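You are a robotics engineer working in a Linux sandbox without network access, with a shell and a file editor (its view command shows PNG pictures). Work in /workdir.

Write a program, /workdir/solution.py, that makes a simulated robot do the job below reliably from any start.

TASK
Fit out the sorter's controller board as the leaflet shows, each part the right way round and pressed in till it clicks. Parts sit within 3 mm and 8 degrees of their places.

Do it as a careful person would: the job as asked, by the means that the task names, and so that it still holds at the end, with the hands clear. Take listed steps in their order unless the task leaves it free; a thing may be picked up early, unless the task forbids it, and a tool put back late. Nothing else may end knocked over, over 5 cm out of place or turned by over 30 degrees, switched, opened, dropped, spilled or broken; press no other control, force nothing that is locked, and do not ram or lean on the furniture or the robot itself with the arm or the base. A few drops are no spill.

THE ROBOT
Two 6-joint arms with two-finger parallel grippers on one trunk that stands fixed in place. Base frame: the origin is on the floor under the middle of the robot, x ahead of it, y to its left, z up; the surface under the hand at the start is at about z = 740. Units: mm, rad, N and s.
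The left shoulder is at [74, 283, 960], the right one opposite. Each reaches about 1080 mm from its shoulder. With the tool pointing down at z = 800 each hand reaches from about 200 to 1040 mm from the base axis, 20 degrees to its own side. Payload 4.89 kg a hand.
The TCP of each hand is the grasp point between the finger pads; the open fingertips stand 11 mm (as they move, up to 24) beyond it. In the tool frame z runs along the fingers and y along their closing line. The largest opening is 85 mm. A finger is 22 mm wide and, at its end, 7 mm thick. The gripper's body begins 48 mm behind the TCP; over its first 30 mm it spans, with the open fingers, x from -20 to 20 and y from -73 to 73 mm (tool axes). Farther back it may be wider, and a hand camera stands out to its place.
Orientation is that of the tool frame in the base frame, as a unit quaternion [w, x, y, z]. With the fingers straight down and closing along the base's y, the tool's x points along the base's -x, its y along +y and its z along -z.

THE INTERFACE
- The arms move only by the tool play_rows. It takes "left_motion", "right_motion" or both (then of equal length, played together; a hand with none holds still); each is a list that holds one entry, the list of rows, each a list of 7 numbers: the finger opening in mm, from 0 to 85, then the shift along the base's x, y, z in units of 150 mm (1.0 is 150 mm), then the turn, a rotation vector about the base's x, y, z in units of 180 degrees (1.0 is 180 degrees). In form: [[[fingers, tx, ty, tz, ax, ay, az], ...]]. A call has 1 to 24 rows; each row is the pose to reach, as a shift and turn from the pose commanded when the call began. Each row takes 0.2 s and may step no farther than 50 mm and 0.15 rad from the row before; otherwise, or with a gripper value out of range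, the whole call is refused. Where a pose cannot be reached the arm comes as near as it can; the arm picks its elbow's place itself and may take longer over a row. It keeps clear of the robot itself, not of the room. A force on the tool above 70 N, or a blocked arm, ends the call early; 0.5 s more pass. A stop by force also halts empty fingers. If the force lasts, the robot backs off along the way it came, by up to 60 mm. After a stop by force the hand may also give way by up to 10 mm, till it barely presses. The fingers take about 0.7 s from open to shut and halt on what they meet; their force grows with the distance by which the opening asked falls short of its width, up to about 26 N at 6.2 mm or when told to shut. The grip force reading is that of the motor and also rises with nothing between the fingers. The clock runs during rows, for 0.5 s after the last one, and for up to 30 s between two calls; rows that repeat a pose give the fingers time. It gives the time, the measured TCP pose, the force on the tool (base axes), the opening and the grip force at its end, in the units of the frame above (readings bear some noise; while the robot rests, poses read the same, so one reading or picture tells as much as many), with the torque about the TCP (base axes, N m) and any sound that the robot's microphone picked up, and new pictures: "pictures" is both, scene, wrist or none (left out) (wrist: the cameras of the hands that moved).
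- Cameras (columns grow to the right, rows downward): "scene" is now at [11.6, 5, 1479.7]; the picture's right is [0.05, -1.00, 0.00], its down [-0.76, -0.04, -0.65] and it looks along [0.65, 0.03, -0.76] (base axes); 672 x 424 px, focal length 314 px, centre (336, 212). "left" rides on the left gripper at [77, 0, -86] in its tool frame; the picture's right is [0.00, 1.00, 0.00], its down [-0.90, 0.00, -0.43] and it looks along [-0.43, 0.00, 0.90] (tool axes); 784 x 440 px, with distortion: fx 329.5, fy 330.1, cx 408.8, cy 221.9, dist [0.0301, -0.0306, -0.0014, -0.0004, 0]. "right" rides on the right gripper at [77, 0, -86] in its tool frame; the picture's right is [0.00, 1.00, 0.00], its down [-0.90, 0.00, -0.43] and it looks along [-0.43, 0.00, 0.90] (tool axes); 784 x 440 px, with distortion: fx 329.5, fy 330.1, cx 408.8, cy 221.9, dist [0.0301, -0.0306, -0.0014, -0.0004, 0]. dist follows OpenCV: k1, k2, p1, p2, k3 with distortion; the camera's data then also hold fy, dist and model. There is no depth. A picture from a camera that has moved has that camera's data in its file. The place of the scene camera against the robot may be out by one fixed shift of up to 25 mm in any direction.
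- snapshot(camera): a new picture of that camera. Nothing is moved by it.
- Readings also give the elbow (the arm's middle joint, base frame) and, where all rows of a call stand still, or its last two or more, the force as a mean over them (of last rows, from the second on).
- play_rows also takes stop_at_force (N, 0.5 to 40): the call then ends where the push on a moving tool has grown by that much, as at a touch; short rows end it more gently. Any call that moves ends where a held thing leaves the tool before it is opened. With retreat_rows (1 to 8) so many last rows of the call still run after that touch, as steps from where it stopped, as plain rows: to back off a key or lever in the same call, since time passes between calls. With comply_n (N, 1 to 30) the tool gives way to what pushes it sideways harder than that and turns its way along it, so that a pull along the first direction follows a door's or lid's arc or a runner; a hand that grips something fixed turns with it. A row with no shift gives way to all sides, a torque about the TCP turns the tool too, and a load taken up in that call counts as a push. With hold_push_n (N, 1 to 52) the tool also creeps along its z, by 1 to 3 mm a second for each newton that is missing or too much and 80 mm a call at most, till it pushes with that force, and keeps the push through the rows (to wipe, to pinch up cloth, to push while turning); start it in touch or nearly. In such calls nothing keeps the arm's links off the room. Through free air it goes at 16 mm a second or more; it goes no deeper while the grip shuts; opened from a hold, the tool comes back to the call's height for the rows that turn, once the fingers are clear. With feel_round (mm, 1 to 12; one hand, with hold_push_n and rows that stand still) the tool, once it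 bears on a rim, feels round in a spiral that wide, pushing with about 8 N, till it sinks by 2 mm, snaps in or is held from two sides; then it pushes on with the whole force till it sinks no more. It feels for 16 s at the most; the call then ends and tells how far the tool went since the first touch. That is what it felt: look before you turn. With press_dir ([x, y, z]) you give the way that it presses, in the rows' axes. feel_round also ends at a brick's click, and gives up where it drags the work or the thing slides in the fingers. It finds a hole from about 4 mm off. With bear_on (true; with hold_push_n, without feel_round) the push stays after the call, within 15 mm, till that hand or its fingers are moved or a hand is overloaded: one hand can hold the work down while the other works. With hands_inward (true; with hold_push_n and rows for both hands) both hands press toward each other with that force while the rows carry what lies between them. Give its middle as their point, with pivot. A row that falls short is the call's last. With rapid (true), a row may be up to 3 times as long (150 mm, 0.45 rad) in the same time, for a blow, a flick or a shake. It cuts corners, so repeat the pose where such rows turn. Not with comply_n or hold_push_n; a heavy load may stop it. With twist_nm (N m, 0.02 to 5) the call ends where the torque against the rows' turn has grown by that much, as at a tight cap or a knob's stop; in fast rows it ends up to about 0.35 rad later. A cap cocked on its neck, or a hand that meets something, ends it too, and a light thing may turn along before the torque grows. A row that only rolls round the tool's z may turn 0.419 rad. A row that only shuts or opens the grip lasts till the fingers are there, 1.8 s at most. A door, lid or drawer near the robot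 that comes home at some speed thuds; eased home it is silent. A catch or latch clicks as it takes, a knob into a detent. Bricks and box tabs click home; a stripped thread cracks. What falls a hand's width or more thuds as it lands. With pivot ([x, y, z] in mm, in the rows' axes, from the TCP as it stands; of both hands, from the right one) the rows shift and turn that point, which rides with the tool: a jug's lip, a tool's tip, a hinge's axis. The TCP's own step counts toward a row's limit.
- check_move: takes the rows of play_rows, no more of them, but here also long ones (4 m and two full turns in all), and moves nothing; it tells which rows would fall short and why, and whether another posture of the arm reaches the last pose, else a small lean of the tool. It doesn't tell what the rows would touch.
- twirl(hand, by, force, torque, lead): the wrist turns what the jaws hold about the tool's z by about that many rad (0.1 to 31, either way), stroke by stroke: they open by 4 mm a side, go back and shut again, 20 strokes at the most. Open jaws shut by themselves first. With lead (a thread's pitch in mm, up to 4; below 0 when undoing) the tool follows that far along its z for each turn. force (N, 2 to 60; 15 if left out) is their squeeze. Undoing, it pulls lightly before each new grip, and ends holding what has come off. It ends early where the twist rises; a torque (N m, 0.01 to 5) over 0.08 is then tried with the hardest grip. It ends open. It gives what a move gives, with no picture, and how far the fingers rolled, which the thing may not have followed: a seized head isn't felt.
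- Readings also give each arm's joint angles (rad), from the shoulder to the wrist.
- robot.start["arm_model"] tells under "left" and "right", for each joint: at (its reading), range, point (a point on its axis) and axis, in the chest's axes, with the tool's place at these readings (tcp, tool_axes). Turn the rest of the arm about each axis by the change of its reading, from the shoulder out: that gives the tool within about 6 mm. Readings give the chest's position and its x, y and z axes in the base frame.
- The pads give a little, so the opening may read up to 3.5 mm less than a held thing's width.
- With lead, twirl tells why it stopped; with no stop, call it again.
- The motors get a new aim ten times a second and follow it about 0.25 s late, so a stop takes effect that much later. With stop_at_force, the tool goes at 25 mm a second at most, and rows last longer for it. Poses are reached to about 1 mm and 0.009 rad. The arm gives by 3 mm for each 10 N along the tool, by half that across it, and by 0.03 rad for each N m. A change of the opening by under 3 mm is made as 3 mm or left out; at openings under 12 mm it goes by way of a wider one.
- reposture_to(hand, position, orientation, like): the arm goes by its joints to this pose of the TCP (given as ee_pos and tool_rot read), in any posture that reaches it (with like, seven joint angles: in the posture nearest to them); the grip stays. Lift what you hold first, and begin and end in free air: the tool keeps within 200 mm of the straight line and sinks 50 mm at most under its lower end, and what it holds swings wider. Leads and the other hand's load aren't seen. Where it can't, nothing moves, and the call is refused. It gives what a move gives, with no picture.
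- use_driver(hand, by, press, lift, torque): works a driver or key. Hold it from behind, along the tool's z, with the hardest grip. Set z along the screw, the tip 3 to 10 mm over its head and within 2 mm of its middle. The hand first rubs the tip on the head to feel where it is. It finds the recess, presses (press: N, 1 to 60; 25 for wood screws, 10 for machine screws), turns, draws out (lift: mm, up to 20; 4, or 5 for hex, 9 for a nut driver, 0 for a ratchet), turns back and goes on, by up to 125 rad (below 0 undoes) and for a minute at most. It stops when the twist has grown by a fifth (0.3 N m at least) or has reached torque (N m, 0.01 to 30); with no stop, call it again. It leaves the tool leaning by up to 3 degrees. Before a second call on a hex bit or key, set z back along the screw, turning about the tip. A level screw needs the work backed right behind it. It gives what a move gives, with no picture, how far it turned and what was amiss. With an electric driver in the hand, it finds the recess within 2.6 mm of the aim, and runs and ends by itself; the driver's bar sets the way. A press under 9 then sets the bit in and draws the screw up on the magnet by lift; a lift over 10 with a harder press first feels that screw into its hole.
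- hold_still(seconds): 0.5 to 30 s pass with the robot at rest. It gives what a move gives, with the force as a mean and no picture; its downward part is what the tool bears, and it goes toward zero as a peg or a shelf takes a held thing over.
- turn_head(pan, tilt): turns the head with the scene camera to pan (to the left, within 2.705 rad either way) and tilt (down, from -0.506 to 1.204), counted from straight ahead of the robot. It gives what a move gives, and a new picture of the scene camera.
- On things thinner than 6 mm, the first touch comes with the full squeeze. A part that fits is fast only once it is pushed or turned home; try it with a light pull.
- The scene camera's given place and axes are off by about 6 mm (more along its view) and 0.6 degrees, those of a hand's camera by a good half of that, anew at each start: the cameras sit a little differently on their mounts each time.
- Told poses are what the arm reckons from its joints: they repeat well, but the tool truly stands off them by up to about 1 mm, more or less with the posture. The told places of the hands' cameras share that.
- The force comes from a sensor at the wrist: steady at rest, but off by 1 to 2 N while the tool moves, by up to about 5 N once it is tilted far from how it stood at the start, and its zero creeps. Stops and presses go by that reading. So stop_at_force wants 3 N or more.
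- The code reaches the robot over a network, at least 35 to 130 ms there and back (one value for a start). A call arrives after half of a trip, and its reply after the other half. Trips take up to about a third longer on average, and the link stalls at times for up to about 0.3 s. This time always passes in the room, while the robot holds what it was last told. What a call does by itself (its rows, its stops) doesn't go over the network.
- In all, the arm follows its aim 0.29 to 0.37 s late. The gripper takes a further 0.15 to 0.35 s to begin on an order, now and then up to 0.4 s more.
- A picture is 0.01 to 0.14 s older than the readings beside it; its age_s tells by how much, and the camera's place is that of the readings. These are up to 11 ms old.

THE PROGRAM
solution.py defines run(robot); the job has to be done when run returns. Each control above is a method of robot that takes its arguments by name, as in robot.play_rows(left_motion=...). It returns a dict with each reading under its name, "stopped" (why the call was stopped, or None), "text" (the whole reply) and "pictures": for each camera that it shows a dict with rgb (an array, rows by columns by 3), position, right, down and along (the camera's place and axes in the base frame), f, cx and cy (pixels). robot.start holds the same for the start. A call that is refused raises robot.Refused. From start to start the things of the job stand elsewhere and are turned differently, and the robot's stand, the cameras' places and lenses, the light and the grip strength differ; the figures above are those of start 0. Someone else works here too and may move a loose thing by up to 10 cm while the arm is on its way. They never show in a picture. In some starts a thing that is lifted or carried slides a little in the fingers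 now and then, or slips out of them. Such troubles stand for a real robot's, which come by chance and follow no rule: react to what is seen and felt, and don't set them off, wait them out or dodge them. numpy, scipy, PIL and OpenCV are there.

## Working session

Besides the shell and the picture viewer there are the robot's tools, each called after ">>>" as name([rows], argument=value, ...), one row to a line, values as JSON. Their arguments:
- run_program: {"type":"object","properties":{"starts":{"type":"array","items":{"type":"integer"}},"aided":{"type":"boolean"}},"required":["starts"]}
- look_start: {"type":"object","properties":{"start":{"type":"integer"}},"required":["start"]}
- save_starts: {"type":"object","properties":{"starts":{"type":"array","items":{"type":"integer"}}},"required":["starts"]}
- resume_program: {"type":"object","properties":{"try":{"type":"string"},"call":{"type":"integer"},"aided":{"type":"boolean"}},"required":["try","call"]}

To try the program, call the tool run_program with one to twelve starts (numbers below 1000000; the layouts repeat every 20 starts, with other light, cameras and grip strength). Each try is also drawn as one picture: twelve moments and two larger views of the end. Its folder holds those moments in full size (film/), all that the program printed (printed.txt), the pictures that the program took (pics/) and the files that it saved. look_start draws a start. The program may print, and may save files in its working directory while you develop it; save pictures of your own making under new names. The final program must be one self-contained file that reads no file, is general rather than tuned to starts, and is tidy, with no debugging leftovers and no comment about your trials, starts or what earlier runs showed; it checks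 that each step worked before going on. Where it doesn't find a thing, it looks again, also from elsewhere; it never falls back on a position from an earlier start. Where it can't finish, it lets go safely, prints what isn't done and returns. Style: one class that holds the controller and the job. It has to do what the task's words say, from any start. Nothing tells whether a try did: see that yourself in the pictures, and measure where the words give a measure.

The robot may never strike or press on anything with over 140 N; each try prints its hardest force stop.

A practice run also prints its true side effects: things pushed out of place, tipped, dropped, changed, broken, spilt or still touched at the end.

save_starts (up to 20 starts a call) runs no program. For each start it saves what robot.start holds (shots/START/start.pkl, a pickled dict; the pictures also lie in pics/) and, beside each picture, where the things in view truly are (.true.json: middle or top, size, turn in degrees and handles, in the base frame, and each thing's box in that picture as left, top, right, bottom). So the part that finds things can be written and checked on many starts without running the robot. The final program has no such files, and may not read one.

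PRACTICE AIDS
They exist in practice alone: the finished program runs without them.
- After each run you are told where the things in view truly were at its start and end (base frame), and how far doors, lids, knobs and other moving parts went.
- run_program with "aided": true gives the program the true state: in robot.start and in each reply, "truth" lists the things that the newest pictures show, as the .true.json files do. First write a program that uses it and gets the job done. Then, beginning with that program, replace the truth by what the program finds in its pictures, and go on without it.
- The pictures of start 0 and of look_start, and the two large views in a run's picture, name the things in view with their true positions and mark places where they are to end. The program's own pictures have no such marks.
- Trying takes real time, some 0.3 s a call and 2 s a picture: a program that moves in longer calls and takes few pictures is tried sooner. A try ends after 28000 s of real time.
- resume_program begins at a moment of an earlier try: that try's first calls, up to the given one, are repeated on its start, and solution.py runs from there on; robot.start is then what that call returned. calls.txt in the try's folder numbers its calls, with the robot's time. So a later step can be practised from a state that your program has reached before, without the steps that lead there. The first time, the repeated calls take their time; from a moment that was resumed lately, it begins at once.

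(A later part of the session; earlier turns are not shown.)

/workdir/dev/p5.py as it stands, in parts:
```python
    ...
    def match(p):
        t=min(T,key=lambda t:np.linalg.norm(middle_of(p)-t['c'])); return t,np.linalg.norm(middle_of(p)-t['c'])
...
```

View /workdir/pics/a.png

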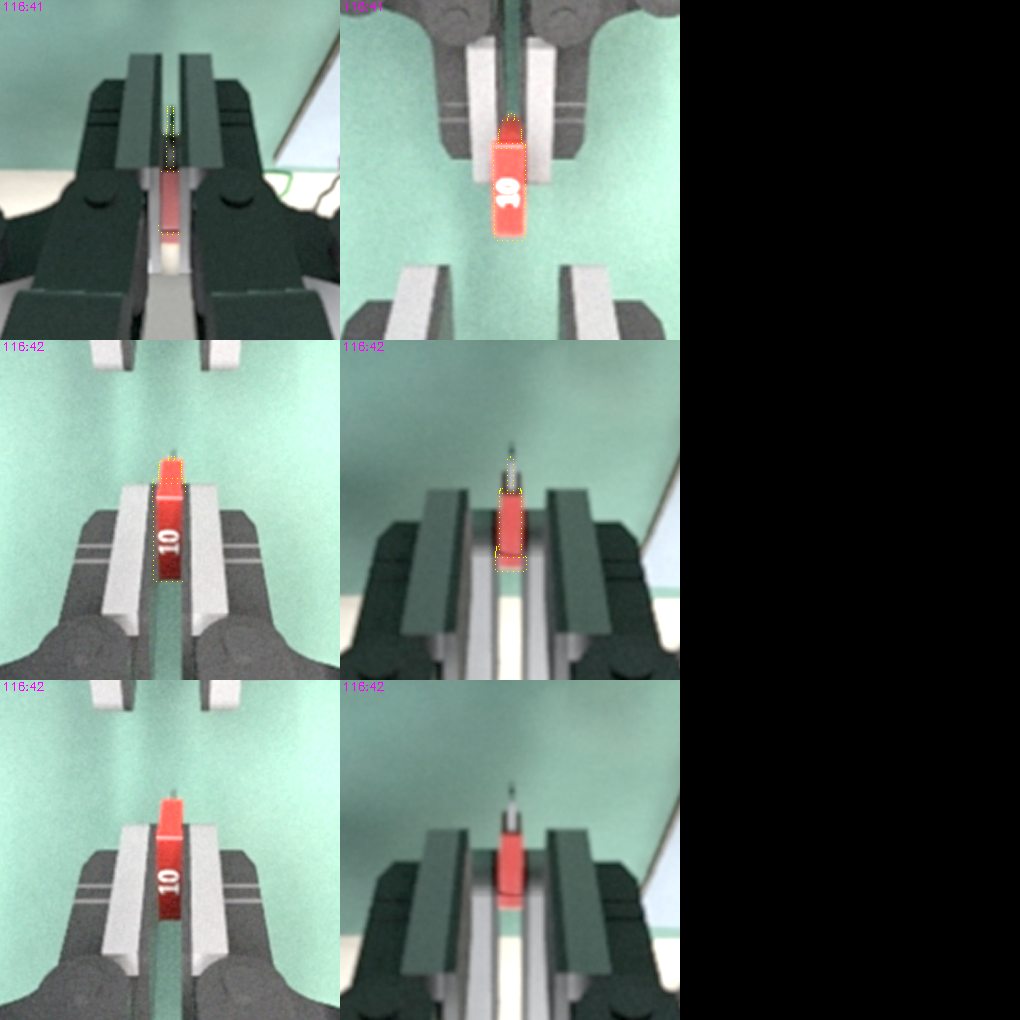

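```bash
cd /workdir && cat > dev/w1.py <<'E'
import glob,re,numpy as np
rows=[]
for f in sorted(glob.glob('/workdir/runs/01[3-6]_*/log.txt')):
    L=open(f).read().split('\n'); 
    for i,l in enumerate(L):
        if l.startswith('  take'):
            seg=L[i+1:i+16]; h=[x for x in seg[:4] if x.startswith('  held')]
            if not h: continue
            m=re.match(r'  held (\w+) (.*) q ([\d.]+) moved \[(.*)\]',h[0]); v=np.array(m[4].split(),float)
            out=[]
            for x in seg:
                if x.startswith('=='): break
                if x.startswith('  push') or x.startswith('  felt'): out.append(x.strip())
            rows.append((f.split('/')[3],m[2],float(m[3]),v,out))
print(len(rows))
a=np.array([np.r_[np.linalg.norm(r[3][:3]),np.linalg.norm(r[3][3:])] for r in rows])
print(np.percentile(a,[50,75,90,95,99],axis=0))
for r,x in zip(rows,a):
    if x[1]>4 or x[0]>2.2: print(r[0],r[1],r[2],r[3],' | '.join(re.sub(r' F \[.*\]','',o) for o in r[4]))
E
python dev/w1.py; grep -n "def find_held" -B2 -A50 src/d_parts.py
```

```text
425
[[ 0.41231056  0.3       ]
 [ 0.63245553  1.3       ]
 [ 0.84852814  1.8       ]
 [ 0.9979899   2.1       ]
 [ 1.3849928  10.344     ]]
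013_start45 display 0.73 [ 1.1 -0.  -1.7 -0.   5.1  0. ] push [-0.4  0.1 -0.5] True
013_start55 driver 0.73 [-1.0e-01 -0.0e+00  1.1e+00 -2.6e+00 -0.0e+00 -1.8e+02] push [0.6 0.1 6.7] False | felt [ 0.   0.  -1.1] True
013_start57 red fuse 0.64 [-0.   0.8 -0.1 25.9  0.   0. ] push [ 0.2  3.7 -2.3] False | felt [  0.1   7.  -13.4] False
015_start138 driver 0.73 [-1.0e-01  0.0e+00 -3.0e-01  4.0e-01 -0.0e+00  1.8e+02] push [-0.   0.  -1.2] True
016_start102 purple fuse 0.62 [  0.8   0.    6.1  -0.  -28.6  -0. ] 
016_start116 red fuse 0.7 [ -0.5   0.    1.4  -0.  -12.   -0. ] push [ 0.3  0.3 10.1] False | felt [1.4 1.1 5.4] False
319-
320-
321:def find_held(name, ways, tool, views):
322-    """A part between the fingers, about at one of these poses; the first is the likeliest.
323-
324-    The pads leave it free only to slide along them and to turn about their closing line."""
325-    def slides(step, count):
326-        span = step * np.arange(-count, count + 1)
327-        return np.array([(x, 0, z, 0, angle / 15, 0) for x, z, angle in itertools.product(span, repeat=3)])
328-
329-    def judge(way, steps, sharp):
330-        poses = centred @ nudge(steps) @ inverse(centred) @ way
331-        scores, most, whole = rate(name, poses, patches, sharp)
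332-        slid = ((steps * (1, 0, 1, 0, 15, 0)) ** 2).sum(1)
333-        return scores / (most + 0.15 * whole) - 0.012 * np.sqrt(slid), poses
334-
335-    centred, found = frame(tool[:3, :3], apply(ways[0], SHAPES[name].middle)), []
336-    patches = [make_patch(view, centred[:3, 3]) for view in views]
337-    for way in ways:
338-        steps = slides(1.6, 5)
339-        steps = (steps[np.argsort(-judge(way, steps, False)[0])[:4], None] + slides(0.5, 2)).reshape(-1, 6)
340-        worth, poses = judge(way, steps, True)
341-        unlikely = 0.015 * bool(found) + 0.1 * (way[:3, 2] @ ways[0][:3, 2] < 0.7)
342-        found.append((worth.max() - unlikely, poses[worth.argmax()]))
343-    worth, pose = max(found, key=lambda choice: choice[0])
344-    closing = np.abs(tool[:3, 1] @ pose[:3, :3]) > 0.7
345-    slack = np.r_[np.where(closing, 0.05, 1.0), np.where(closing, 0.03, 0.002)]
346-    return changed(judged(name, pose, patches, slack, 0.8), worth=worth)
347-
348-
349-def sign_of(name):
350-    """How a part is spotted: by which colours, how high over the ground and on a patch of what size."""
351-    signs = {'display': (('white',), 16, 10), 'processor': (('navy',), 17, 10), 'driver': (('red', 'brass'), 12, 6),
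352-             'relay': (None, 13, 6), 'fuse': (None, 5, 4), 'plug': (None, 9, 4), 'knob': (None, 15, 4), 'buzzer': (None, 17, 4)}
353-    colours, height, size = signs[name.split()[-1]]
354-    return colours or (SOLIDS[name][0][3],), height, size
355-
356-
357-def colour_map(colours, height, views, centre, half, ground):
358-    """A grid at that height over the ground, and how well the pictures agree on one of these colours there.
359-
360-    With no colours, any that stands out from what is around it will do."""
361-    def usual(layer):
362-        return blurred(layer * shown, 12) / (blurred(shown, 12) + 1e-3)
363-
364-    grid = plane_points(np.add(half, (20, 20)), 2) + (centre[0], centre[1], 0)
365-    grid[..., 2] = blurred(height_at(ground.bare, grid, -REGION), 4) + height
366-    total, count = 0, 0.3
367-    for view in views:
368-        rgb, shown = sample(view, grid)
369-        tone = tones(rgb, view.tint)
370-        likes = [likeness(tone, usual, colour, False) for colour in colours] \
371-            or [scale * abs(layer - usual(layer)) - 0.7 for layer, scale in zip(tone, (10, 10, 4))]
```

```bash
cd /workdir && grep -h "^  board" runs/01[56]_*/log.txt | awk '{print $2}' | sort -n | awk '{a[NR]=$1} END {for(i=1;i<=25;i++) printf "%s ", a[i]; print "...", a[int(NR/2)], NR}'; grep -n -A22 "== 8 yellow fuse t=696" runs/013_start41/log.txt | cut -c1-200; sed -n 1,164p src/b_models.py
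```

```text
0.07 0.07 0.07 0.07 0.07 0.07 0.07 0.08 0.53 0.75 0.75 0.77 0.77 0.77 0.78 0.78 0.79 0.79 0.79 0.79 0.79 0.79 0.79 0.79 0.79 ... 0.80 87
196:== 8 yellow fuse t=696
197-  near [ -70. -210.   -5.] [('yellow fuse', 0.71, [-70.0, -210.0, -5.0])]
198-      [50]
199-  plan hand over left hold 3.0 gap 29 tips [ 0.  -1.3 -3.6] [ 0.   -1.   -0.06] (np.float64(4.1), array([-0.,  0., 11.]))
200-  pre 0.88 [ 0.3  0.2 -0.1]
201-      [51]
202-   stop stopped in row 16 (left hand): the force on the tool changed by as much as was asked; the commanded pose now lies on the row's line, as far along as the tool got heard None
203-  down arrived False short -1.3 room 0.7 F [-1.5, 0.3, 1.4]
204-  grasp left width 19.1 / 19.0 F [-1.4, 0.6, 0.4]
205-  held left yellow fuse q 0.83 moved [-0.   1.1 -1.   2.   0.  -0. ]
206-      [52]
207-  take [-0.  0. 11.] [-0.6  0.1  0. ]
208-  grasp right width 6.1 / 6.0 F [-0.7, -0.6, -0.5]
209-  held right yellow fuse q 0.73 moved [ 0.  -0.   0.6  0.   0.   0. ]
210-      [53]
211-  aim board 0.83 [-0.5   0.5  -0.11 -0.02]
212-      [54]
213-   stop stopped in row 12 (right hand): the force on the tool changed by as much as was asked; the commanded pose now lies on the row's line, as far along as the tool got heard None
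214-  push [-0.3  0.6  5.8] F [0.6, -0.3, 0.9] False
215-  felt [-0.7  0.8  1.6] F [-1.9, 6.7, 7.0] False
216-  held right yellow fuse q 0.64 moved [ 0.2 -0.   2.5 -0.  -2.3  0. ]
217-      [55]
218-  aim board 0.83 [ 0.03  0.41 -0.05 -0.05]


# ---------------------------------------------------------------- the kit

PIN, KNOB_RISE, LEAD = 7.0, 0.5, 4.0
TABLE, HOLDER_TOP, BOARD_TOP, SOCKET_TOP = -8.0, 10.0, 12.6, 21.6


def relay(colour):
    return [box(0, 0, 23.8, 19.8, 0, 22.9, colour),
            box(-6, 0, 1.2, 6.1, -PIN, 0, 'steel'), box(5, 0, 6.3, 1.2, -PIN, 0, 'steel')]


def fuse(colour):
    return [box(0, 0, 19, 4.4, 0, 12.4, colour), box(0, 0, 20, 6, 12.4, 15, colour)] \
        + [box(x, 0, 5.2, 1.3, -PIN, 0, 'steel') for x in (-5.5, 5.5)]


def plug(ways):
    width, places = 5.08 * ways, 5.08 * (np.arange(ways) - (ways - 1) / 2)
    return [box(0, 0, width, 13, 0, 16, 'green'), keyed(0, 0, width - 1.4, 7, 2.4, -PIN, 0, 'green')] \
        + [box(x, -6.45, 3.3, 0.25, 4, 8.4, 'hole') for x in places] \
        + [rod(x, 1.4, 3.2, 15.9, 16.3, 'steel', 10) for x in places]


def module(colour, width, depth, row, back, front):
    """A small circuit board on a long and a short row of pins."""
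    return [box(0, 0, width, depth, 7, 8.6, colour)] \
        + [box(0, y, n + 0.7, 2.8, 0, 7, 'black') for y, n in ((row, back), (-row, front))] \
        + [box(0, y, n, 2.1, -PIN, 0, 'brass') for y, n in ((row, back), (-row, front))]


SOLIDS = {
    'display': module('white', 40, 29, 11, 18, 6) + [box(0, 0, 34, 17, 8.6, 10.5, 'steel')],
    'processor': module('navy', 54, 26, 10, 44, 34)
    + [box(11.5, 0, 19, 14.2, 8.6, 11.8, 'steel'), box(-23.5, 0, 7, 8, 8.6, 11.7, 'steel'),
       box(-8.8, 0, 7.8, 7.8, 8.6, 10.1, 'black')],
    'driver': module('red', 22, 20, 7.5, 18, 12) + [box(0, 0, 13.7, 11, 8.6, 11.2, 'steel')]
    + [box(3.1 * i, 0, 1.3, 11, 11.2, 21, 'steel') for i in range(-2, 3)],
    'blue relay': relay('blue'), 'orange relay': relay('orange'),
    'yellow fuse': fuse('yellow'), 'red fuse': fuse('red'), 'purple fuse': fuse('purple'),
    'short plug': plug(3), 'medium plug': plug(4), 'long plug': plug(5),
    'knob': [rod(0, 0, 20, 0, 16, 'white', 24), rod(0, 0, 18, 15, 17.3, 'white', 24), rod(0, 0, 7, -0.1, 0.1, 'hole')],
    'buzzer': [rod(0, 0, 17.6, 0, 13, 'black', 24), rod(0, 0, 5, -PIN, 0, 'brass')],
}
SHAPES = {name: make_shape(solids, 1.0) for name, solids in SOLIDS.items()}

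# The leaflet's steps, in their order: each part and where it goes on the board.
PLACES = [('display', -22, 2), ('processor', -90, 2),
          ('driver', 30, 2), ('driver', 72, 2),
          ('blue relay', -104, 52), ('orange relay', -62, 52), ('blue relay', -20, 52), ('orange relay', 22, 52),
          ('yellow fuse', 110, 60), ('red fuse', 110, 28), ('purple fuse', 110, -4),
          ('short plug', -104, -50), ('long plug', -60, -50), ('short plug', -14, -50), ('medium plug', 30, -50),
          ('knob', 92, -50), ('buzzer', 66, 52)]
FOOTPRINTS = {'display': (26, 30), 'processor': (52, 28), 'driver': (25, 23), 'relay': (26, 22), 'fuse': (24, 10),
              'short plug': (19.4, 13), 'medium plug': (24.4, 13), 'long plug': (29.4, 13),
              'knob': (14, 14), 'buzzer': (16, 16)}
HOLDERS = [('relay', -305, 85, 0), ('relay', -245, 85, 90), ('relay', -185, 85, 0), ('driver', -305, 10, 90),
           ('display', -205, 10, 0), ('fuse', -305, -65, 0), ('short plug', -245, -65, 0),
           ('medium plug', -185, -65, 90), ('buzzer', 185, 85, 0), ('relay', 245, 85, 0), ('driver', 305, 85, 0),
           ('processor', 200, 10, 0), ('long plug', 295, 10, 0), ('fuse', 185, -65, 0),
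           ('short plug', 245, -65, 90), ('fuse', 305, -65, 90)]


def footprint(name):
    return FOOTPRINTS.get(name) or FOOTPRINTS[name.split()[-1]]


def slots(name, x, y):
    """The openings in a socket's top: each is its pin with some play."""
    found = []
    for outline, z0, _, _ in SOLIDS[name]:
        if z0 < 0:
            middle, half = (outline.max(0) + outline.min(0)) / 2, np.ptp(outline, axis=0) / 2
            wide = middle + (outline - middle) * (half + 0.65) / half
            found.append(prism(wide + (x, y), SOCKET_TOP - 0.1, SOCKET_TOP + 0.12, 'hole'))
    return found


MAT = box(0, 25, 679, 289, TABLE, 0, 'mat')
PLATE = box(0, 0, 268, 168, 0, BOARD_TOP - 1.6, 'steel')
CAPACITORS = [rod(x, y, 6, BOARD_TOP, 18.5, 'navy') for x, y in ((56.5, -41.5), (56.5, -53.5), (116, -34))]
HOLDER_SOLIDS = [box(x, y, *np.add(footprint(name), 6)[::-1 if turned else 1], 0, HOLDER_TOP, 'pink')
                 for name, x, y, turned in HOLDERS]
BOARD_SOLIDS = [box(0, 0, 260, 160, BOARD_TOP - 1.6, BOARD_TOP, 'board')] \
    + [box(x, y, *footprint(name), BOARD_TOP, SOCKET_TOP,
           'green' if 'plug' in name else 'steel' if name == 'knob' else 'black') for name, x, y in PLACES] \
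    + [rod(x, y, 6, SOCKET_TOP, SOCKET_TOP + 9, 'steel') for name, x, y in PLACES if name == 'knob']
SLOT_SOLIDS = [solid for place in PLACES for solid in slots(*place)]
BOARD = make_shape(BOARD_SOLIDS + SLOT_SOLIDS, 2.0)
LEAFLET = make_shape([box(-62, 20, 430, 40, 0, 310)], 15.0)
LEAFLET_POSE = shift(0, 178, TABLE) @ turn('x', -30)


# ---------------------------------------------------------------- the arms and hands

HANDS = ('left', 'right')
OTHER = {'left': 'right', 'right': 'left'}
SIDE = {'left': 1, 'right': -1}
PAD_WIDTH, PAD_THICKNESS, PAD_LENGTH = 22.0, 7.0, 37.5
LONGEST_STRETCH, LARGEST_ROLL, FARTHEST_ACROSS = 805.0, 168.0, 240.0


def tip_depth(gap):
    """How far the fingertips stand beyond the TCP at that opening."""
    return math.sqrt(57.5 ** 2 - (gap / 2 - 5.5) ** 2) - 33.3


def finger_solids(gap):
    tip, solids = tip_depth(gap), []
    for side in (-1, 1):
        solids += [box(0, side * (gap + PAD_THICKNESS) / 2, PAD_WIDTH, PAD_THICKNESS, tip - PAD_LENGTH, tip),
                   box(0, side * (gap / 2 + 10.5), 16, 7, tip - 45, tip - 7.5),
                   box(0, side * (gap / 2 + 7.5), 40, 15, tip - 75, tip - PAD_LENGTH),
                   box(0, side * (gap / 2 + 24), 30, 18, tip - 80, tip - 43)]
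    return solids


@functools.lru_cache(maxsize=None)
def finger_shape(gap):
    return make_shape(finger_solids(gap), 2.5)


WRIST = make_shape([box(0, 0, 76, 130, -110, -48), box(77, 0, 60, 50, -130, -62), rod(0, 0, 95, -300, -110)], 25.0)


def posture(hand, pose):
    """For a tool pose in the base frame: how far the arm is stretched, its last joint's angle in degrees,
    the sine of the angle that keeps its wrist from locking up, and how high the forearm ends."""
    axis = pose[:3, 2]
    wrist = pose[:3, 3] - 242.2 * axis - (60, SIDE[hand] * 420, 960)
    heading = math.atan2(wrist[1], wrist[0]) + SIDE[hand] * math.asin(min(1, 134 / math.hypot(*wrist[:2])))
    ahead = np.array([math.cos(heading), math.sin(heading), 0])
    link = np.cross((-ahead[1], ahead[0], 0), axis)
    knuckle = wrist + 100 * unit(link)
    roll = math.atan2(pose[:3, 0] @ np.cross(axis, link), pose[:3, 0] @ link)
    return SimpleNamespace(stretch=math.hypot(knuckle @ ahead, knuckle[2]), roll=math.degrees(roll),
                           bend=np.linalg.norm(link), height=960 + min(wrist[2], knuckle[2]))


def reaches(hand, pose, floor):
    """Whether an arm gets to that pose with ease, clear of the floor and of the other arm's corner."""
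    arm, across = posture(hand, pose), -SIDE[hand] * apply(pose, [(0, 0, 0), (0, 0, -160)])[:, 1]
    return (250 < arm.stretch < LONGEST_STRETCH and abs(arm.roll) < LARGEST_ROLL and arm.bend > 0.3
            and arm.height > floor + 125 and across.max() < FARTHEST_ACROSS)


def glide(hand, start, end, step):
    """The rows from start to end: a straight line, turning the way that the last joint allows."""
    rolls = [posture(hand, pose).roll for pose in (start, end)]
    lean = swing(start[:3, 2], end[:3, 2])
    length, degrees = apart(start, end)
    count = max(1, math.ceil(length / step), math.ceil(degrees / 8.2))
    while True:
        track = [start]
        for share in np.arange(1, count) / count:
            pose = frame(Rotation.from_rotvec(share * lean).as_matrix() @ start[:3, :3],
                         start[:3, 3] + share * (end[:3, 3] - start[:3, 3]))
            track.append(pose @ turn('z', rolls[0] + share * (rolls[1] - rolls[0]) - posture(hand, pose).roll))
        track.append(end)
        widest = max(apart(a, b)[1] for a, b in zip(track, track[1:]))
        if widest < 8.4 or count > 150:
            return track[1:]
        count = max(count + 1, int(count * widest / 8.4))
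```

```bash
cd /workdir && cat > dev/w2.py <<'E'
import glob,re,numpy as np,collections
c=collections.Counter(); S=[]
for f in sorted(glob.glob('/workdir/runs/01[3-6]_*/log.txt')):
    L=open(f).read().split('\n'); near=None
    for i,l in enumerate(L):
        if l.startswith('=='): name=l
        if l.startswith('  near'): near=np.array(re.match(r'  near \[(.*?)\]',l)[1].split(),float)
        m=re.match(r'  down arrived (\w+) short ([-\d.]+) room ([-\d.]+)',l)
        if m and 'fuse' in name and float(m[3])<1.2:
            g=re.match(r'  grasp \w+ width ([\d.]+) / ([\d.]+)',L[i+1] if not L[i+1].startswith('   stop') else L[i+2])
            ok=bool(g) and abs(float(g[1])-float(g[2]))<2.4
            onb=abs(near[0])<135 and abs(near[1])<85
            c[(onb,m[1],ok)]+=1
            if m[1]=='True': print(f.split('/')[3],name,near,l[:50],g and g.groups())
            elif not onb: S.append(float(m[2]))
print(c, np.percentile(S,[0,5,25,50,75,95,100]))
E
python dev/w2.py
```

```text
013_start40 == 8 yellow fuse t=482 [-81. 134.   3.]   down arrived True short -1.6 room 0.7 F [-0.4, 0 ('19.1', '19.0')
013_start40 == 10 purple fuse t=623 [253.  39.   3.]   down arrived True short -1.1 room 0.6 F [-0.9, - ('19.1', '19.0')
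013_start41 == 8 yellow fuse t=662 [-249.   40.    3.]   down arrived True short -1.5 room 0.7 F [-1.8, 0 ('20.2', '20.0')
013_start41 == 9 red fuse t=793 [ 91. 142.   3.]   down arrived True short -1.6 room 0.7 F [-1.1, - ('19.1', '19.0')
013_start41 == 9 red fuse t=812 [ 86. 137.   4.]   down arrived True short -1.5 room 0.7 F [-0.2, 0 ('19.1', '19.0')
013_start42 == 8 yellow fuse t=598 [-299.  -18.    3.]   down arrived True short -1.9 room 0.7 F [-0.3, 0 ('20.1', '20.0')
013_start42 == 8 yellow fuse t=661 [  14. -174.   -5.]   down arrived True short -1.3 room 0.7 F [0.2, -0 ('19.1', '19.0')
013_start42 == 10 purple fuse t=842 [206. 105.   3.]   down arrived True short -2.9 room 0.9 F [0.6, -0 ('20.1', '20.0')
013_start42 == 10 purple fuse t=872 [  70. -215.   -5.]   down arrived True short -1.0 room 0.5 F [-0.6, - ('19.1', '19.0')
013_start43 == 8 yellow fuse t=536 [-334.  -39.    3.]   down arrived True short -1.4 room 0.7 F [-0.5, - ('19.8', '20.0')
013_start43 == 9 red fuse t=614 [299. 121.   3.]   down arrived True short -1.7 room 0.6 F [-0.3, 0 ('19.2', '19.0')
013_start44 == 8 yellow fuse t=945 [-312.  151.    3.]   down arrived True short -1.8 room 0.9 F [0.0, 0. ('19.1', '19.0')
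013_start44 == 9 red fuse t=1007 [143. 140.   3.]   down arrived True short -0.9 room 0.5 F [-1.1, - ('19.1', '19.0')
013_start45 == 8 yellow fuse t=701 [-251.  -16.    3.]   down arrived True short -1.0 room 0.6 F [-1.2, 0 ('19.1', '19.0')
013_start45 == 10 purple fuse t=1047 [194.  25.  13.]   down arrived True short -2.0 room 0.8 F [-1.2, 0 ('19.1', '19.0')
013_start47 == 10 purple fuse t=1211 [164. -49.   3.]   down arrived True short -1.4 room 0.7 F [-2.3, 0 ('20.0', '20.0')
013_start47 == 10 purple fuse t=1323 [ 96. -25.  15.]   down arrived True short -1.8 room 0.6 F [-1.3, 2 ('20.0', '20.0')
013_start55 == 10 purple fuse t=692 [  70. -230.   -5.]   down arrived True short -1.3 room 0.5 F [-1.3, - ('19.1', '19.0')
013_start57 == 8 yellow fuse t=536 [-327.  -95.    3.]   down arrived True short -2.8 room 0.4 F [-0.1, 0 ('20.2', '20.0')
013_start57 == 9 red fuse t=633 [340. 222.  -5.]   down arrived True short -1.1 room 0.7 F [-1.3, - ('19.1', '19.0')
013_start57 == 9 red fuse t=764 [ -70. -224.   -0.]   down arrived True short -1.7 room 0.5 F [0.7, 0. ('19.1', '19.0')
014_start105 == 9 red fuse t=258 [375. -81.  -3.]   down arrived True short -1.5 room 0.6 F [-0.5, 0 ('19.1', '19.0')
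014_start105 == 9 red fuse t=548 [  70. -229.   -5.]   down arrived True short -1.4 room 0.5 F [1.9, -0 ('20.2', '20.0')
014_start105 == 9 red fuse t=594 [  70. -220.   -5.]   down arrived True short -2.1 room 1.1 F [-0.9, - ('20.2', '19.0')
014_start105 == 9 red fuse t=1006 [  70. -220.   -5.]   down arrived True short -1.6 room 0.6 F [-0.6, - ('20.2', '20.0')
014_start105 == 9 red fuse t=1031 [  70. -222.   -5.]   down arrived True short -1.5 room 0.6 F [-0.4, - ('20.2', '20.0')
014_start105 == 9 red fuse t=1171 [  70. -218.   -5.]   down arrived True short -1.5 room 0.7 F [-1.5, - ('20.2', '20.0')
014_start113 == 9 red fuse t=695 [  70. -219.   -5.]   down arrived True short -1.6 room 1.1 F [1.3, -1 ('20.0', '19.0')
014_start113 == 9 red fuse t=943 [  70. -219.   -5.]   down arrived True short -1.2 room 0.6 F [-1.1, 0 ('20.0', '20.0')
014_start119 == 9 red fuse t=714 [373.  -7.  -5.]   down arrived True short -2.1 room 0.9 F [-0.2, - ('19.9', '20.0')
014_start119 == 9 red fuse t=968 [  70. -221.   -4.]   down arrived True short -0.9 room 0.6 F [-0.3, - ('19.9', '20.0')
015_start123 == 9 red fuse t=1032 [300. 122.   2.]   down arrived True short -2.0 room 0.7 F [-0.4, 0 ('19.2', '19.0')
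015_start123 == 9 red fuse t=1077 [  45. -177.   -5.]   down arrived True short -1.5 room 0.8 F [0.0, -0 ('19.2', '19.0')
015_start125 == 9 red fuse t=993 [  64. -168.   -5.]   down arrived True short -1.2 room 0.7 F [0.2, -0 ('19.1', '19.0')
015_start125 == 10 purple fuse t=1058 [194.  25.  12.]   down arrived True short -1.6 room 0.6 F [0.0, -1 ('19.1', '19.0')
015_start127 == 8 yellow fuse t=848 [-323.  -38.    3.]   down arrived True short -1.3 room 0.7 F [-1.2, 0 ('19.1', '19.0')
015_start127 == 9 red fuse t=975 [ 310. -150.   -5.]   down arrived True short -1.1 room 0.6 F [-0.7, 0 ('19.1', '19.0')
015_start127 == 10 purple fuse t=1265 [164. -49.   3.]   down arrived True short -1.6 room 0.9 F [-1.0, 0 ('20.0', '20.0')
015_start127 == 10 purple fuse t=1339 [110.  -4.   4.]   down arrived True short -2.4 room 0.6 F [0.8, -0 ('20.0', '20.0')
015_start127 == 9 red fuse t=2249 [ 4. -8. 25.]   down arrived True short -2.7 room 1.1 F [-0.4, 1 ('0.0', '19.0')
015_start128 == 8 yellow fuse t=1324 [-300. -115.    2.]   down arrived True short -2.2 room 0.5 F [-0.5, - ('19.4', '19.0')
015_start128 == 9 red fuse t=1405 [116. 150.   3.]   down arrived True short -1.9 room 0.5 F [-0.6, - ('19.4', '19.0')
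015_start128 == 10 purple fuse t=2459 [175.  53.   3.]   down arrived True short -2.4 room 0.9 F [-0.2, - ('20.1', '20.0')
015_start129 == 8 yellow fuse t=866 [-190.  -97.    3.]   down arrived True short -1.6 room 0.7 F [-0.2, 0 ('20.1', '20.0')
015_start129 == 8 yellow fuse t=967 [111.  51.  20.]   down arrived True short -2.6 room 0.7 F [1.5, 3. ('19.0', '19.0')
015_start129 == 9 red fuse t=1062 [ 304. -116.    3.]   down arrived True short -1.6 room 0.7 F [-0.9, 0 ('19.0', '19.0')
015_start129 == 9 red fuse t=1091 [ 137. -157.   -6.]   down arrived True short -1.6 room 0.9 F [-0.8, 0 ('19.0', '19.0')
015_start130 == 9 red fuse t=1090 [ 88. 132.   3.]   down arrived True short -1.5 room 0.8 F [-0.3, 0 ('19.2', '19.0')
015_start130 == 9 red fuse t=1143 [ -40. -175.   -5.]   down arrived True short -1.1 room 0.8 F [-0.9, - ('19.2', '19.0')
015_start130 == 10 purple fuse t=1219 [200. 114.   3.]   down arrived True short -1.6 room 0.5 F [-0.6, 0 ('19.2', '19.0')
015_start131 == 8 yellow fuse t=939 [  42. -116.    2.]   down arrived True short -1.6 room 0.6 F [0.1, 3. ('19.2', '19.0')
015_start131 == 9 red fuse t=990 [232. -92.   3.]   down arrived True short -1.8 room 0.7 F [-0.1, 1 ('19.9', '20.0')
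015_start131 == 10 purple fuse t=1566 [153.  51.   3.]   down arrived True short -2.3 room 0.9 F [1.7, 1. ('19.2', '19.0')
015_start133 == 9 red fuse t=1129 [381. -94.  -4.]   down arrived True short -2.3 room 0.7 F [-0.3, 0 ('20.4', '20.0')
015_start133 == 9 red fuse t=1157 [  70. -222.   -4.]   down arrived True short -1.6 room 0.7 F [-1.1, 0 ('19.2', '19.0')
015_start134 == 8 yellow fuse t=903 [-287.  144.    3.]   down arrived True short -2.0 room 0.8 F [-0.4, 0 ('19.3', '19.0')
015_start134 == 10 purple fuse t=1604 [ 95. 118.   2.]   down arrived True short -1.5 room 0.8 F [-0.5, 0 ('19.9', '20.0')
015_start134 == 8 yellow fuse t=2632 [153. 101.   3.]   down arrived True short -1.3 room 0.9 F [-0.9, - ('19.3', '19.0')
015_start138 == 8 yellow fuse t=1026 [-255.   50.    3.]   down arrived True short -1.2 room 0.6 F [-1.4, 0 ('19.4', '19.0')
015_start138 == 9 red fuse t=1076 [ 145. -109.    3.]   down arrived True short -1.7 room 0.7 F [-1.1, 0 ('19.4', '19.0')
015_start138 == 10 purple fuse t=1510 [257. -18.   3.]   down arrived True short -1.6 room 0.7 F [-0.1, 0 ('19.4', '19.0')
015_start138 == 10 purple fuse t=1583 [ 75. -74.  15.]   down arrived True short -1.6 room 0.7 F [-0.4, - ('19.8', '19.0')
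015_start138 == 10 purple fuse t=1657 [ 88. -74.  15.]   down arrived True short -1.0 room 0.6 F [-0.6, 0 ('20.1', '20.0')
015_start138 == 10 purple fuse t=1702 [  70. -216.   -5.]   down arrived True short -1.2 room 0.6 F [-0.6, 0 ('19.4', '19.0')
015_start139 == 8 yellow fuse t=922 [-177.  136.    3.]   down arrived True short -1.5 room 0.8 F [0.3, 0. ('19.1', '19.0')
015_start139 == 8 yellow fuse t=1028 [ -14. -129.   -0.]   down arrived True short -2.2 room 0.5 F [0.3, -0 ('20.5', '20.0')
016_start100 == 8 yellow fuse t=37 [-82. 135.   3.]   down arrived True short -1.1 room 0.6 F [-0.3, - ('19.2', '19.0')
016_start100 == 8 yellow fuse t=280 [84. 62. 16.]   down arrived True short -0.6 room 0.5 F [-0.6, - ('10.0', '22.1')
016_start100 == 8 yellow fuse t=346 [83. 76. 15.]   down arrived True short -1.3 room 0.9 F [-1.0, - ('19.2', '19.0')
016_start100 == 9 red fuse t=475 [110.  30.   4.]   down arrived True short -3.5 room 0.5 F [0.9, -0 ('24.0', '19.0')
016_start100 == 9 red fuse t=507 [110.  21.  22.]   down arrived True short -3.3 room 0.6 F [-0.2, - ('23.6', '19.0')
016_start100 == 9 red fuse t=535 [110.  21.  22.]   down arrived True short -2.8 room 0.4 F [-0.9, - ('19.2', '19.0')
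016_start100 == 9 red fuse t=624 [165.  28.  11.]   down arrived True short -2.8 room 0.7 F [0.2, -0 ('20.0', '19.0')
016_start100 == 9 red fuse t=679 [  70. -195.    6.]   down arrived True short -1.5 room 0.6 F [-0.4, 0 ('19.2', '19.0')
016_start100 == 10 purple fuse t=776 [  69. -204.   -5.]   down arrived True short -1.9 room 0.9 F [0.5, -0 ('19.2', '19.0')
016_start100 == 10 purple fuse t=912 [111.  -2.   4.]   down arrived True short -2.8 room 0.4 F [-0.3, - ('23.2', '19.0')
016_start100 == 10 purple fuse t=976 [  70. -222.   -3.]   down arrived True short -1.6 room 0.6 F [0.3, -0 ('19.2', '19.0')
016_start102 == 9 red fuse t=296 [336. -94.   2.]   down arrived True short -1.3 room 0.7 F [-1.0, - ('19.2', '19.0')
016_start102 == 9 red fuse t=345 [ 34. -94.   4.]   down arrived True short -1.6 room 0.6 F [-1.2, - ('0.0', '22.1')
016_start102 == 9 red fuse t=371 [ 34. -99.   3.]   down arrived True short -1.8 room 0.8 F [-0.4, - ('22.0', '22.0')
016_start102 == 9 red fuse t=399 [  69. -212.   -4.]   down arrived True short -1.4 room 0.6 F [-1.0, - ('19.2', '19.0')
016_start102 == 9 red fuse t=442 [  62. -158.   -5.]   down arrived True short -1.4 room 0.7 F [-1.2, 0 ('19.2', '19.0')
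016_start102 == 10 purple fuse t=515 [206. 103.   3.]   down arrived True short -1.4 room 0.8 F [-1.2, 0 ('19.2', '19.0')
016_start102 == 10 purple fuse t=552 [  70. -220.   -6.]   down arrived True short -1.4 room 0.6 F [-0.9, - ('19.2', '19.0')
016_start102 == 10 purple fuse t=576 [  66. -212.    4.]   down arrived True short -1.3 room 0.6 F [-1.1, 0 ('19.2', '19.0')
016_start102 == 10 purple fuse t=750 [ 72. -68.   4.]   down arrived True short -1.8 room 0.8 F [-0.8, - ('22.0', '22.4')
016_start105 == 8 yellow fuse t=35 [-238.   10.    3.]   down arrived True short -1.6 room 0.5 F [-0.6, 0 ('22.0', '22.1')
016_start105 == 8 yellow fuse t=99 [ -69. -201.   -5.]   down arrived True short -1.4 room 0.6 F [0.3, 0. ('19.1', '19.0')
016_start105 == 8 yellow fuse t=329 [109.  59.   4.]   down arrived True short -1.7 room 0.8 F [-0.8, 0 ('20.2', '20.0')
016_start105 == 9 red fuse t=426 [401. -50.  -4.]   down arrived True short -2.2 room 0.8 F [-0.6, - ('22.0', '22.0')
016_start105 == 9 red fuse t=462 [  70. -215.   -4.]   down arrived True short -1.7 room 0.7 F [-0.5, - ('19.1', '19.0')
016_start105 == 9 red fuse t=541 [106.  39.  20.]   down arrived True short -2.8 room 0.4 F [-0.2, - ('19.4', '19.0')
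016_start105 == 9 red fuse t=608 [  65. -124.    4.]   down arrived True short -1.3 room 0.5 F [-0.9, - ('22.3', '22.4')
016_start105 == 9 red fuse t=657 [  69. -225.   -2.]   down arrived True short -1.7 room 0.7 F [-0.6, - ('19.1', '19.0')
016_start105 == 10 purple fuse t=719 [199.  25.  15.]   down arrived True short -1.5 room 0.6 F [0.0, 0. ('19.1', '19.0')
016_start105 == 10 purple fuse t=778 [111.  -4.   4.]   down arrived True short -2.9 room 0.8 F [-0.2, - ('22.3', '19.0')
016_start105 == 10 purple fuse t=821 [109.   6.  20.]   down arrived True short -2.5 room 0.5 F [0.4, -0 ('23.8', '19.0')
016_start105 == 10 purple fuse t=847 [109.   5.  20.]   down arrived True short -2.6 room 0.9 F [-0.6, 0 ('19.1', '19.0')
016_start105 == 10 purple fuse t=1001 [  63. -118.    2.]   down arrived True short -2.0 room 0.9 F [-0.4, - ('20.2', '20.0')
016_start106 == 8 yellow fuse t=36 [-299.   53.    3.]   down arrived True short -1.6 room 0.8 F [-0.7, 0 ('22.0', '22.0')
016_start106 == 8 yellow fuse t=134 [ -6. -94.   6.]   down arrived True short -1.2 room 0.5 F [-0.6, 0 ('20.0', '20.0')
016_start106 == 8 yellow fuse t=294 [ 28. -66.  17.]   down arrived True short -1.3 room 0.7 F [-1.1, 0 ('20.4', '20.0')
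016_start106 == 10 purple fuse t=730 [  80. -137.   -5.]   down arrived True short -0.9 room 0.6 F [-1.0, 0 ('19.2', '19.0')
016_start112 == 8 yellow fuse t=37 [-369.   35.   -5.]   down arrived True short -1.8 room 0.8 F [-0.8, 0 ('19.1', '19.0')
016_start112 == 8 yellow fuse t=110 [110.  60.   4.]   down arrived True short -1.3 room 0.7 F [0.5, -1 ('19.1', '19.0')
016_start112 == 8 yellow fuse t=191 [  71. -217.   -2.]   down arrived True short -1.5 room 0.8 F [-0.6, - ('19.1', '19.0')
016_start112 == 9 red fuse t=306 [111.  28.   4.]   down arrived True short -2.7 room 0.5 F [0.1, -0 ('23.0', '19.0')
016_start112 == 9 red fuse t=336 [111.  42.  20.]   down arrived True short -2.7 room 0.5 F [0.4, -0 ('19.4', '19.0')
016_start112 == 10 purple fuse t=586 [207. -43.   3.]   down arrived True short -1.2 room 0.9 F [-1.3, - ('19.1', '19.0')
016_start112 == 10 purple fuse t=752 [  70. -132.   -5.]   down arrived True short -1.0 room 0.5 F [-1.4, - ('22.0', '22.1')
016_start112 == 10 purple fuse t=785 [  70. -211.   -5.]   down arrived True short -1.6 room 1.0 F [-1.0, - ('19.1', '19.0')
016_start112 == 10 purple fuse t=833 [110.  -4.   4.]   down arrived True short -2.8 room 0.6 F [-0.7, - ('23.8', '19.0')
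016_start112 == 10 purple fuse t=861 [110.   6.  21.]   down arrived True short -2.7 room 0.6 F [-0.1, - ('23.0', '19.0')
016_start112 == 10 purple fuse t=904 [104.   1.  21.]   down arrived True short -2.1 room 0.4 F [-0.7, - ('23.8', '19.0')
016_start112 == 10 purple fuse t=926 [108.   6.  20.]   down arrived True short -2.9 room 1.0 F [-1.0, 0 ('19.1', '19.0')
016_start116 == 8 yellow fuse t=164 [ 56. -77.  15.]   down arrived True short -1.0 room 0.4 F [0.3, 0. ('19.2', '19.0')
016_start116 == 9 red fuse t=402 [ 348. -188.   -5.]   down arrived True short -1.7 room 0.7 F [0.9, -1 ('20.0', '20.0')
016_start116 == 9 red fuse t=434 [  70. -217.   -5.]   down arrived True short -1.6 room 0.6 F [0.3, -1 ('19.2', '19.0')
Counter({(np.False_, 'False', True): 140, (np.False_, 'True', True): 90, (np.False_, 'False', False): 28, (np.True_, 'True', True): 16, (np.True_, 'True', False): 11, (np.True_, 'False', True): 7, (np.False_, 'True', False): 1, (np.True_, 'False', False): 1}) [-1.9   -1.665 -1.3   -1.    -0.8    1.6    2.1  ]
```

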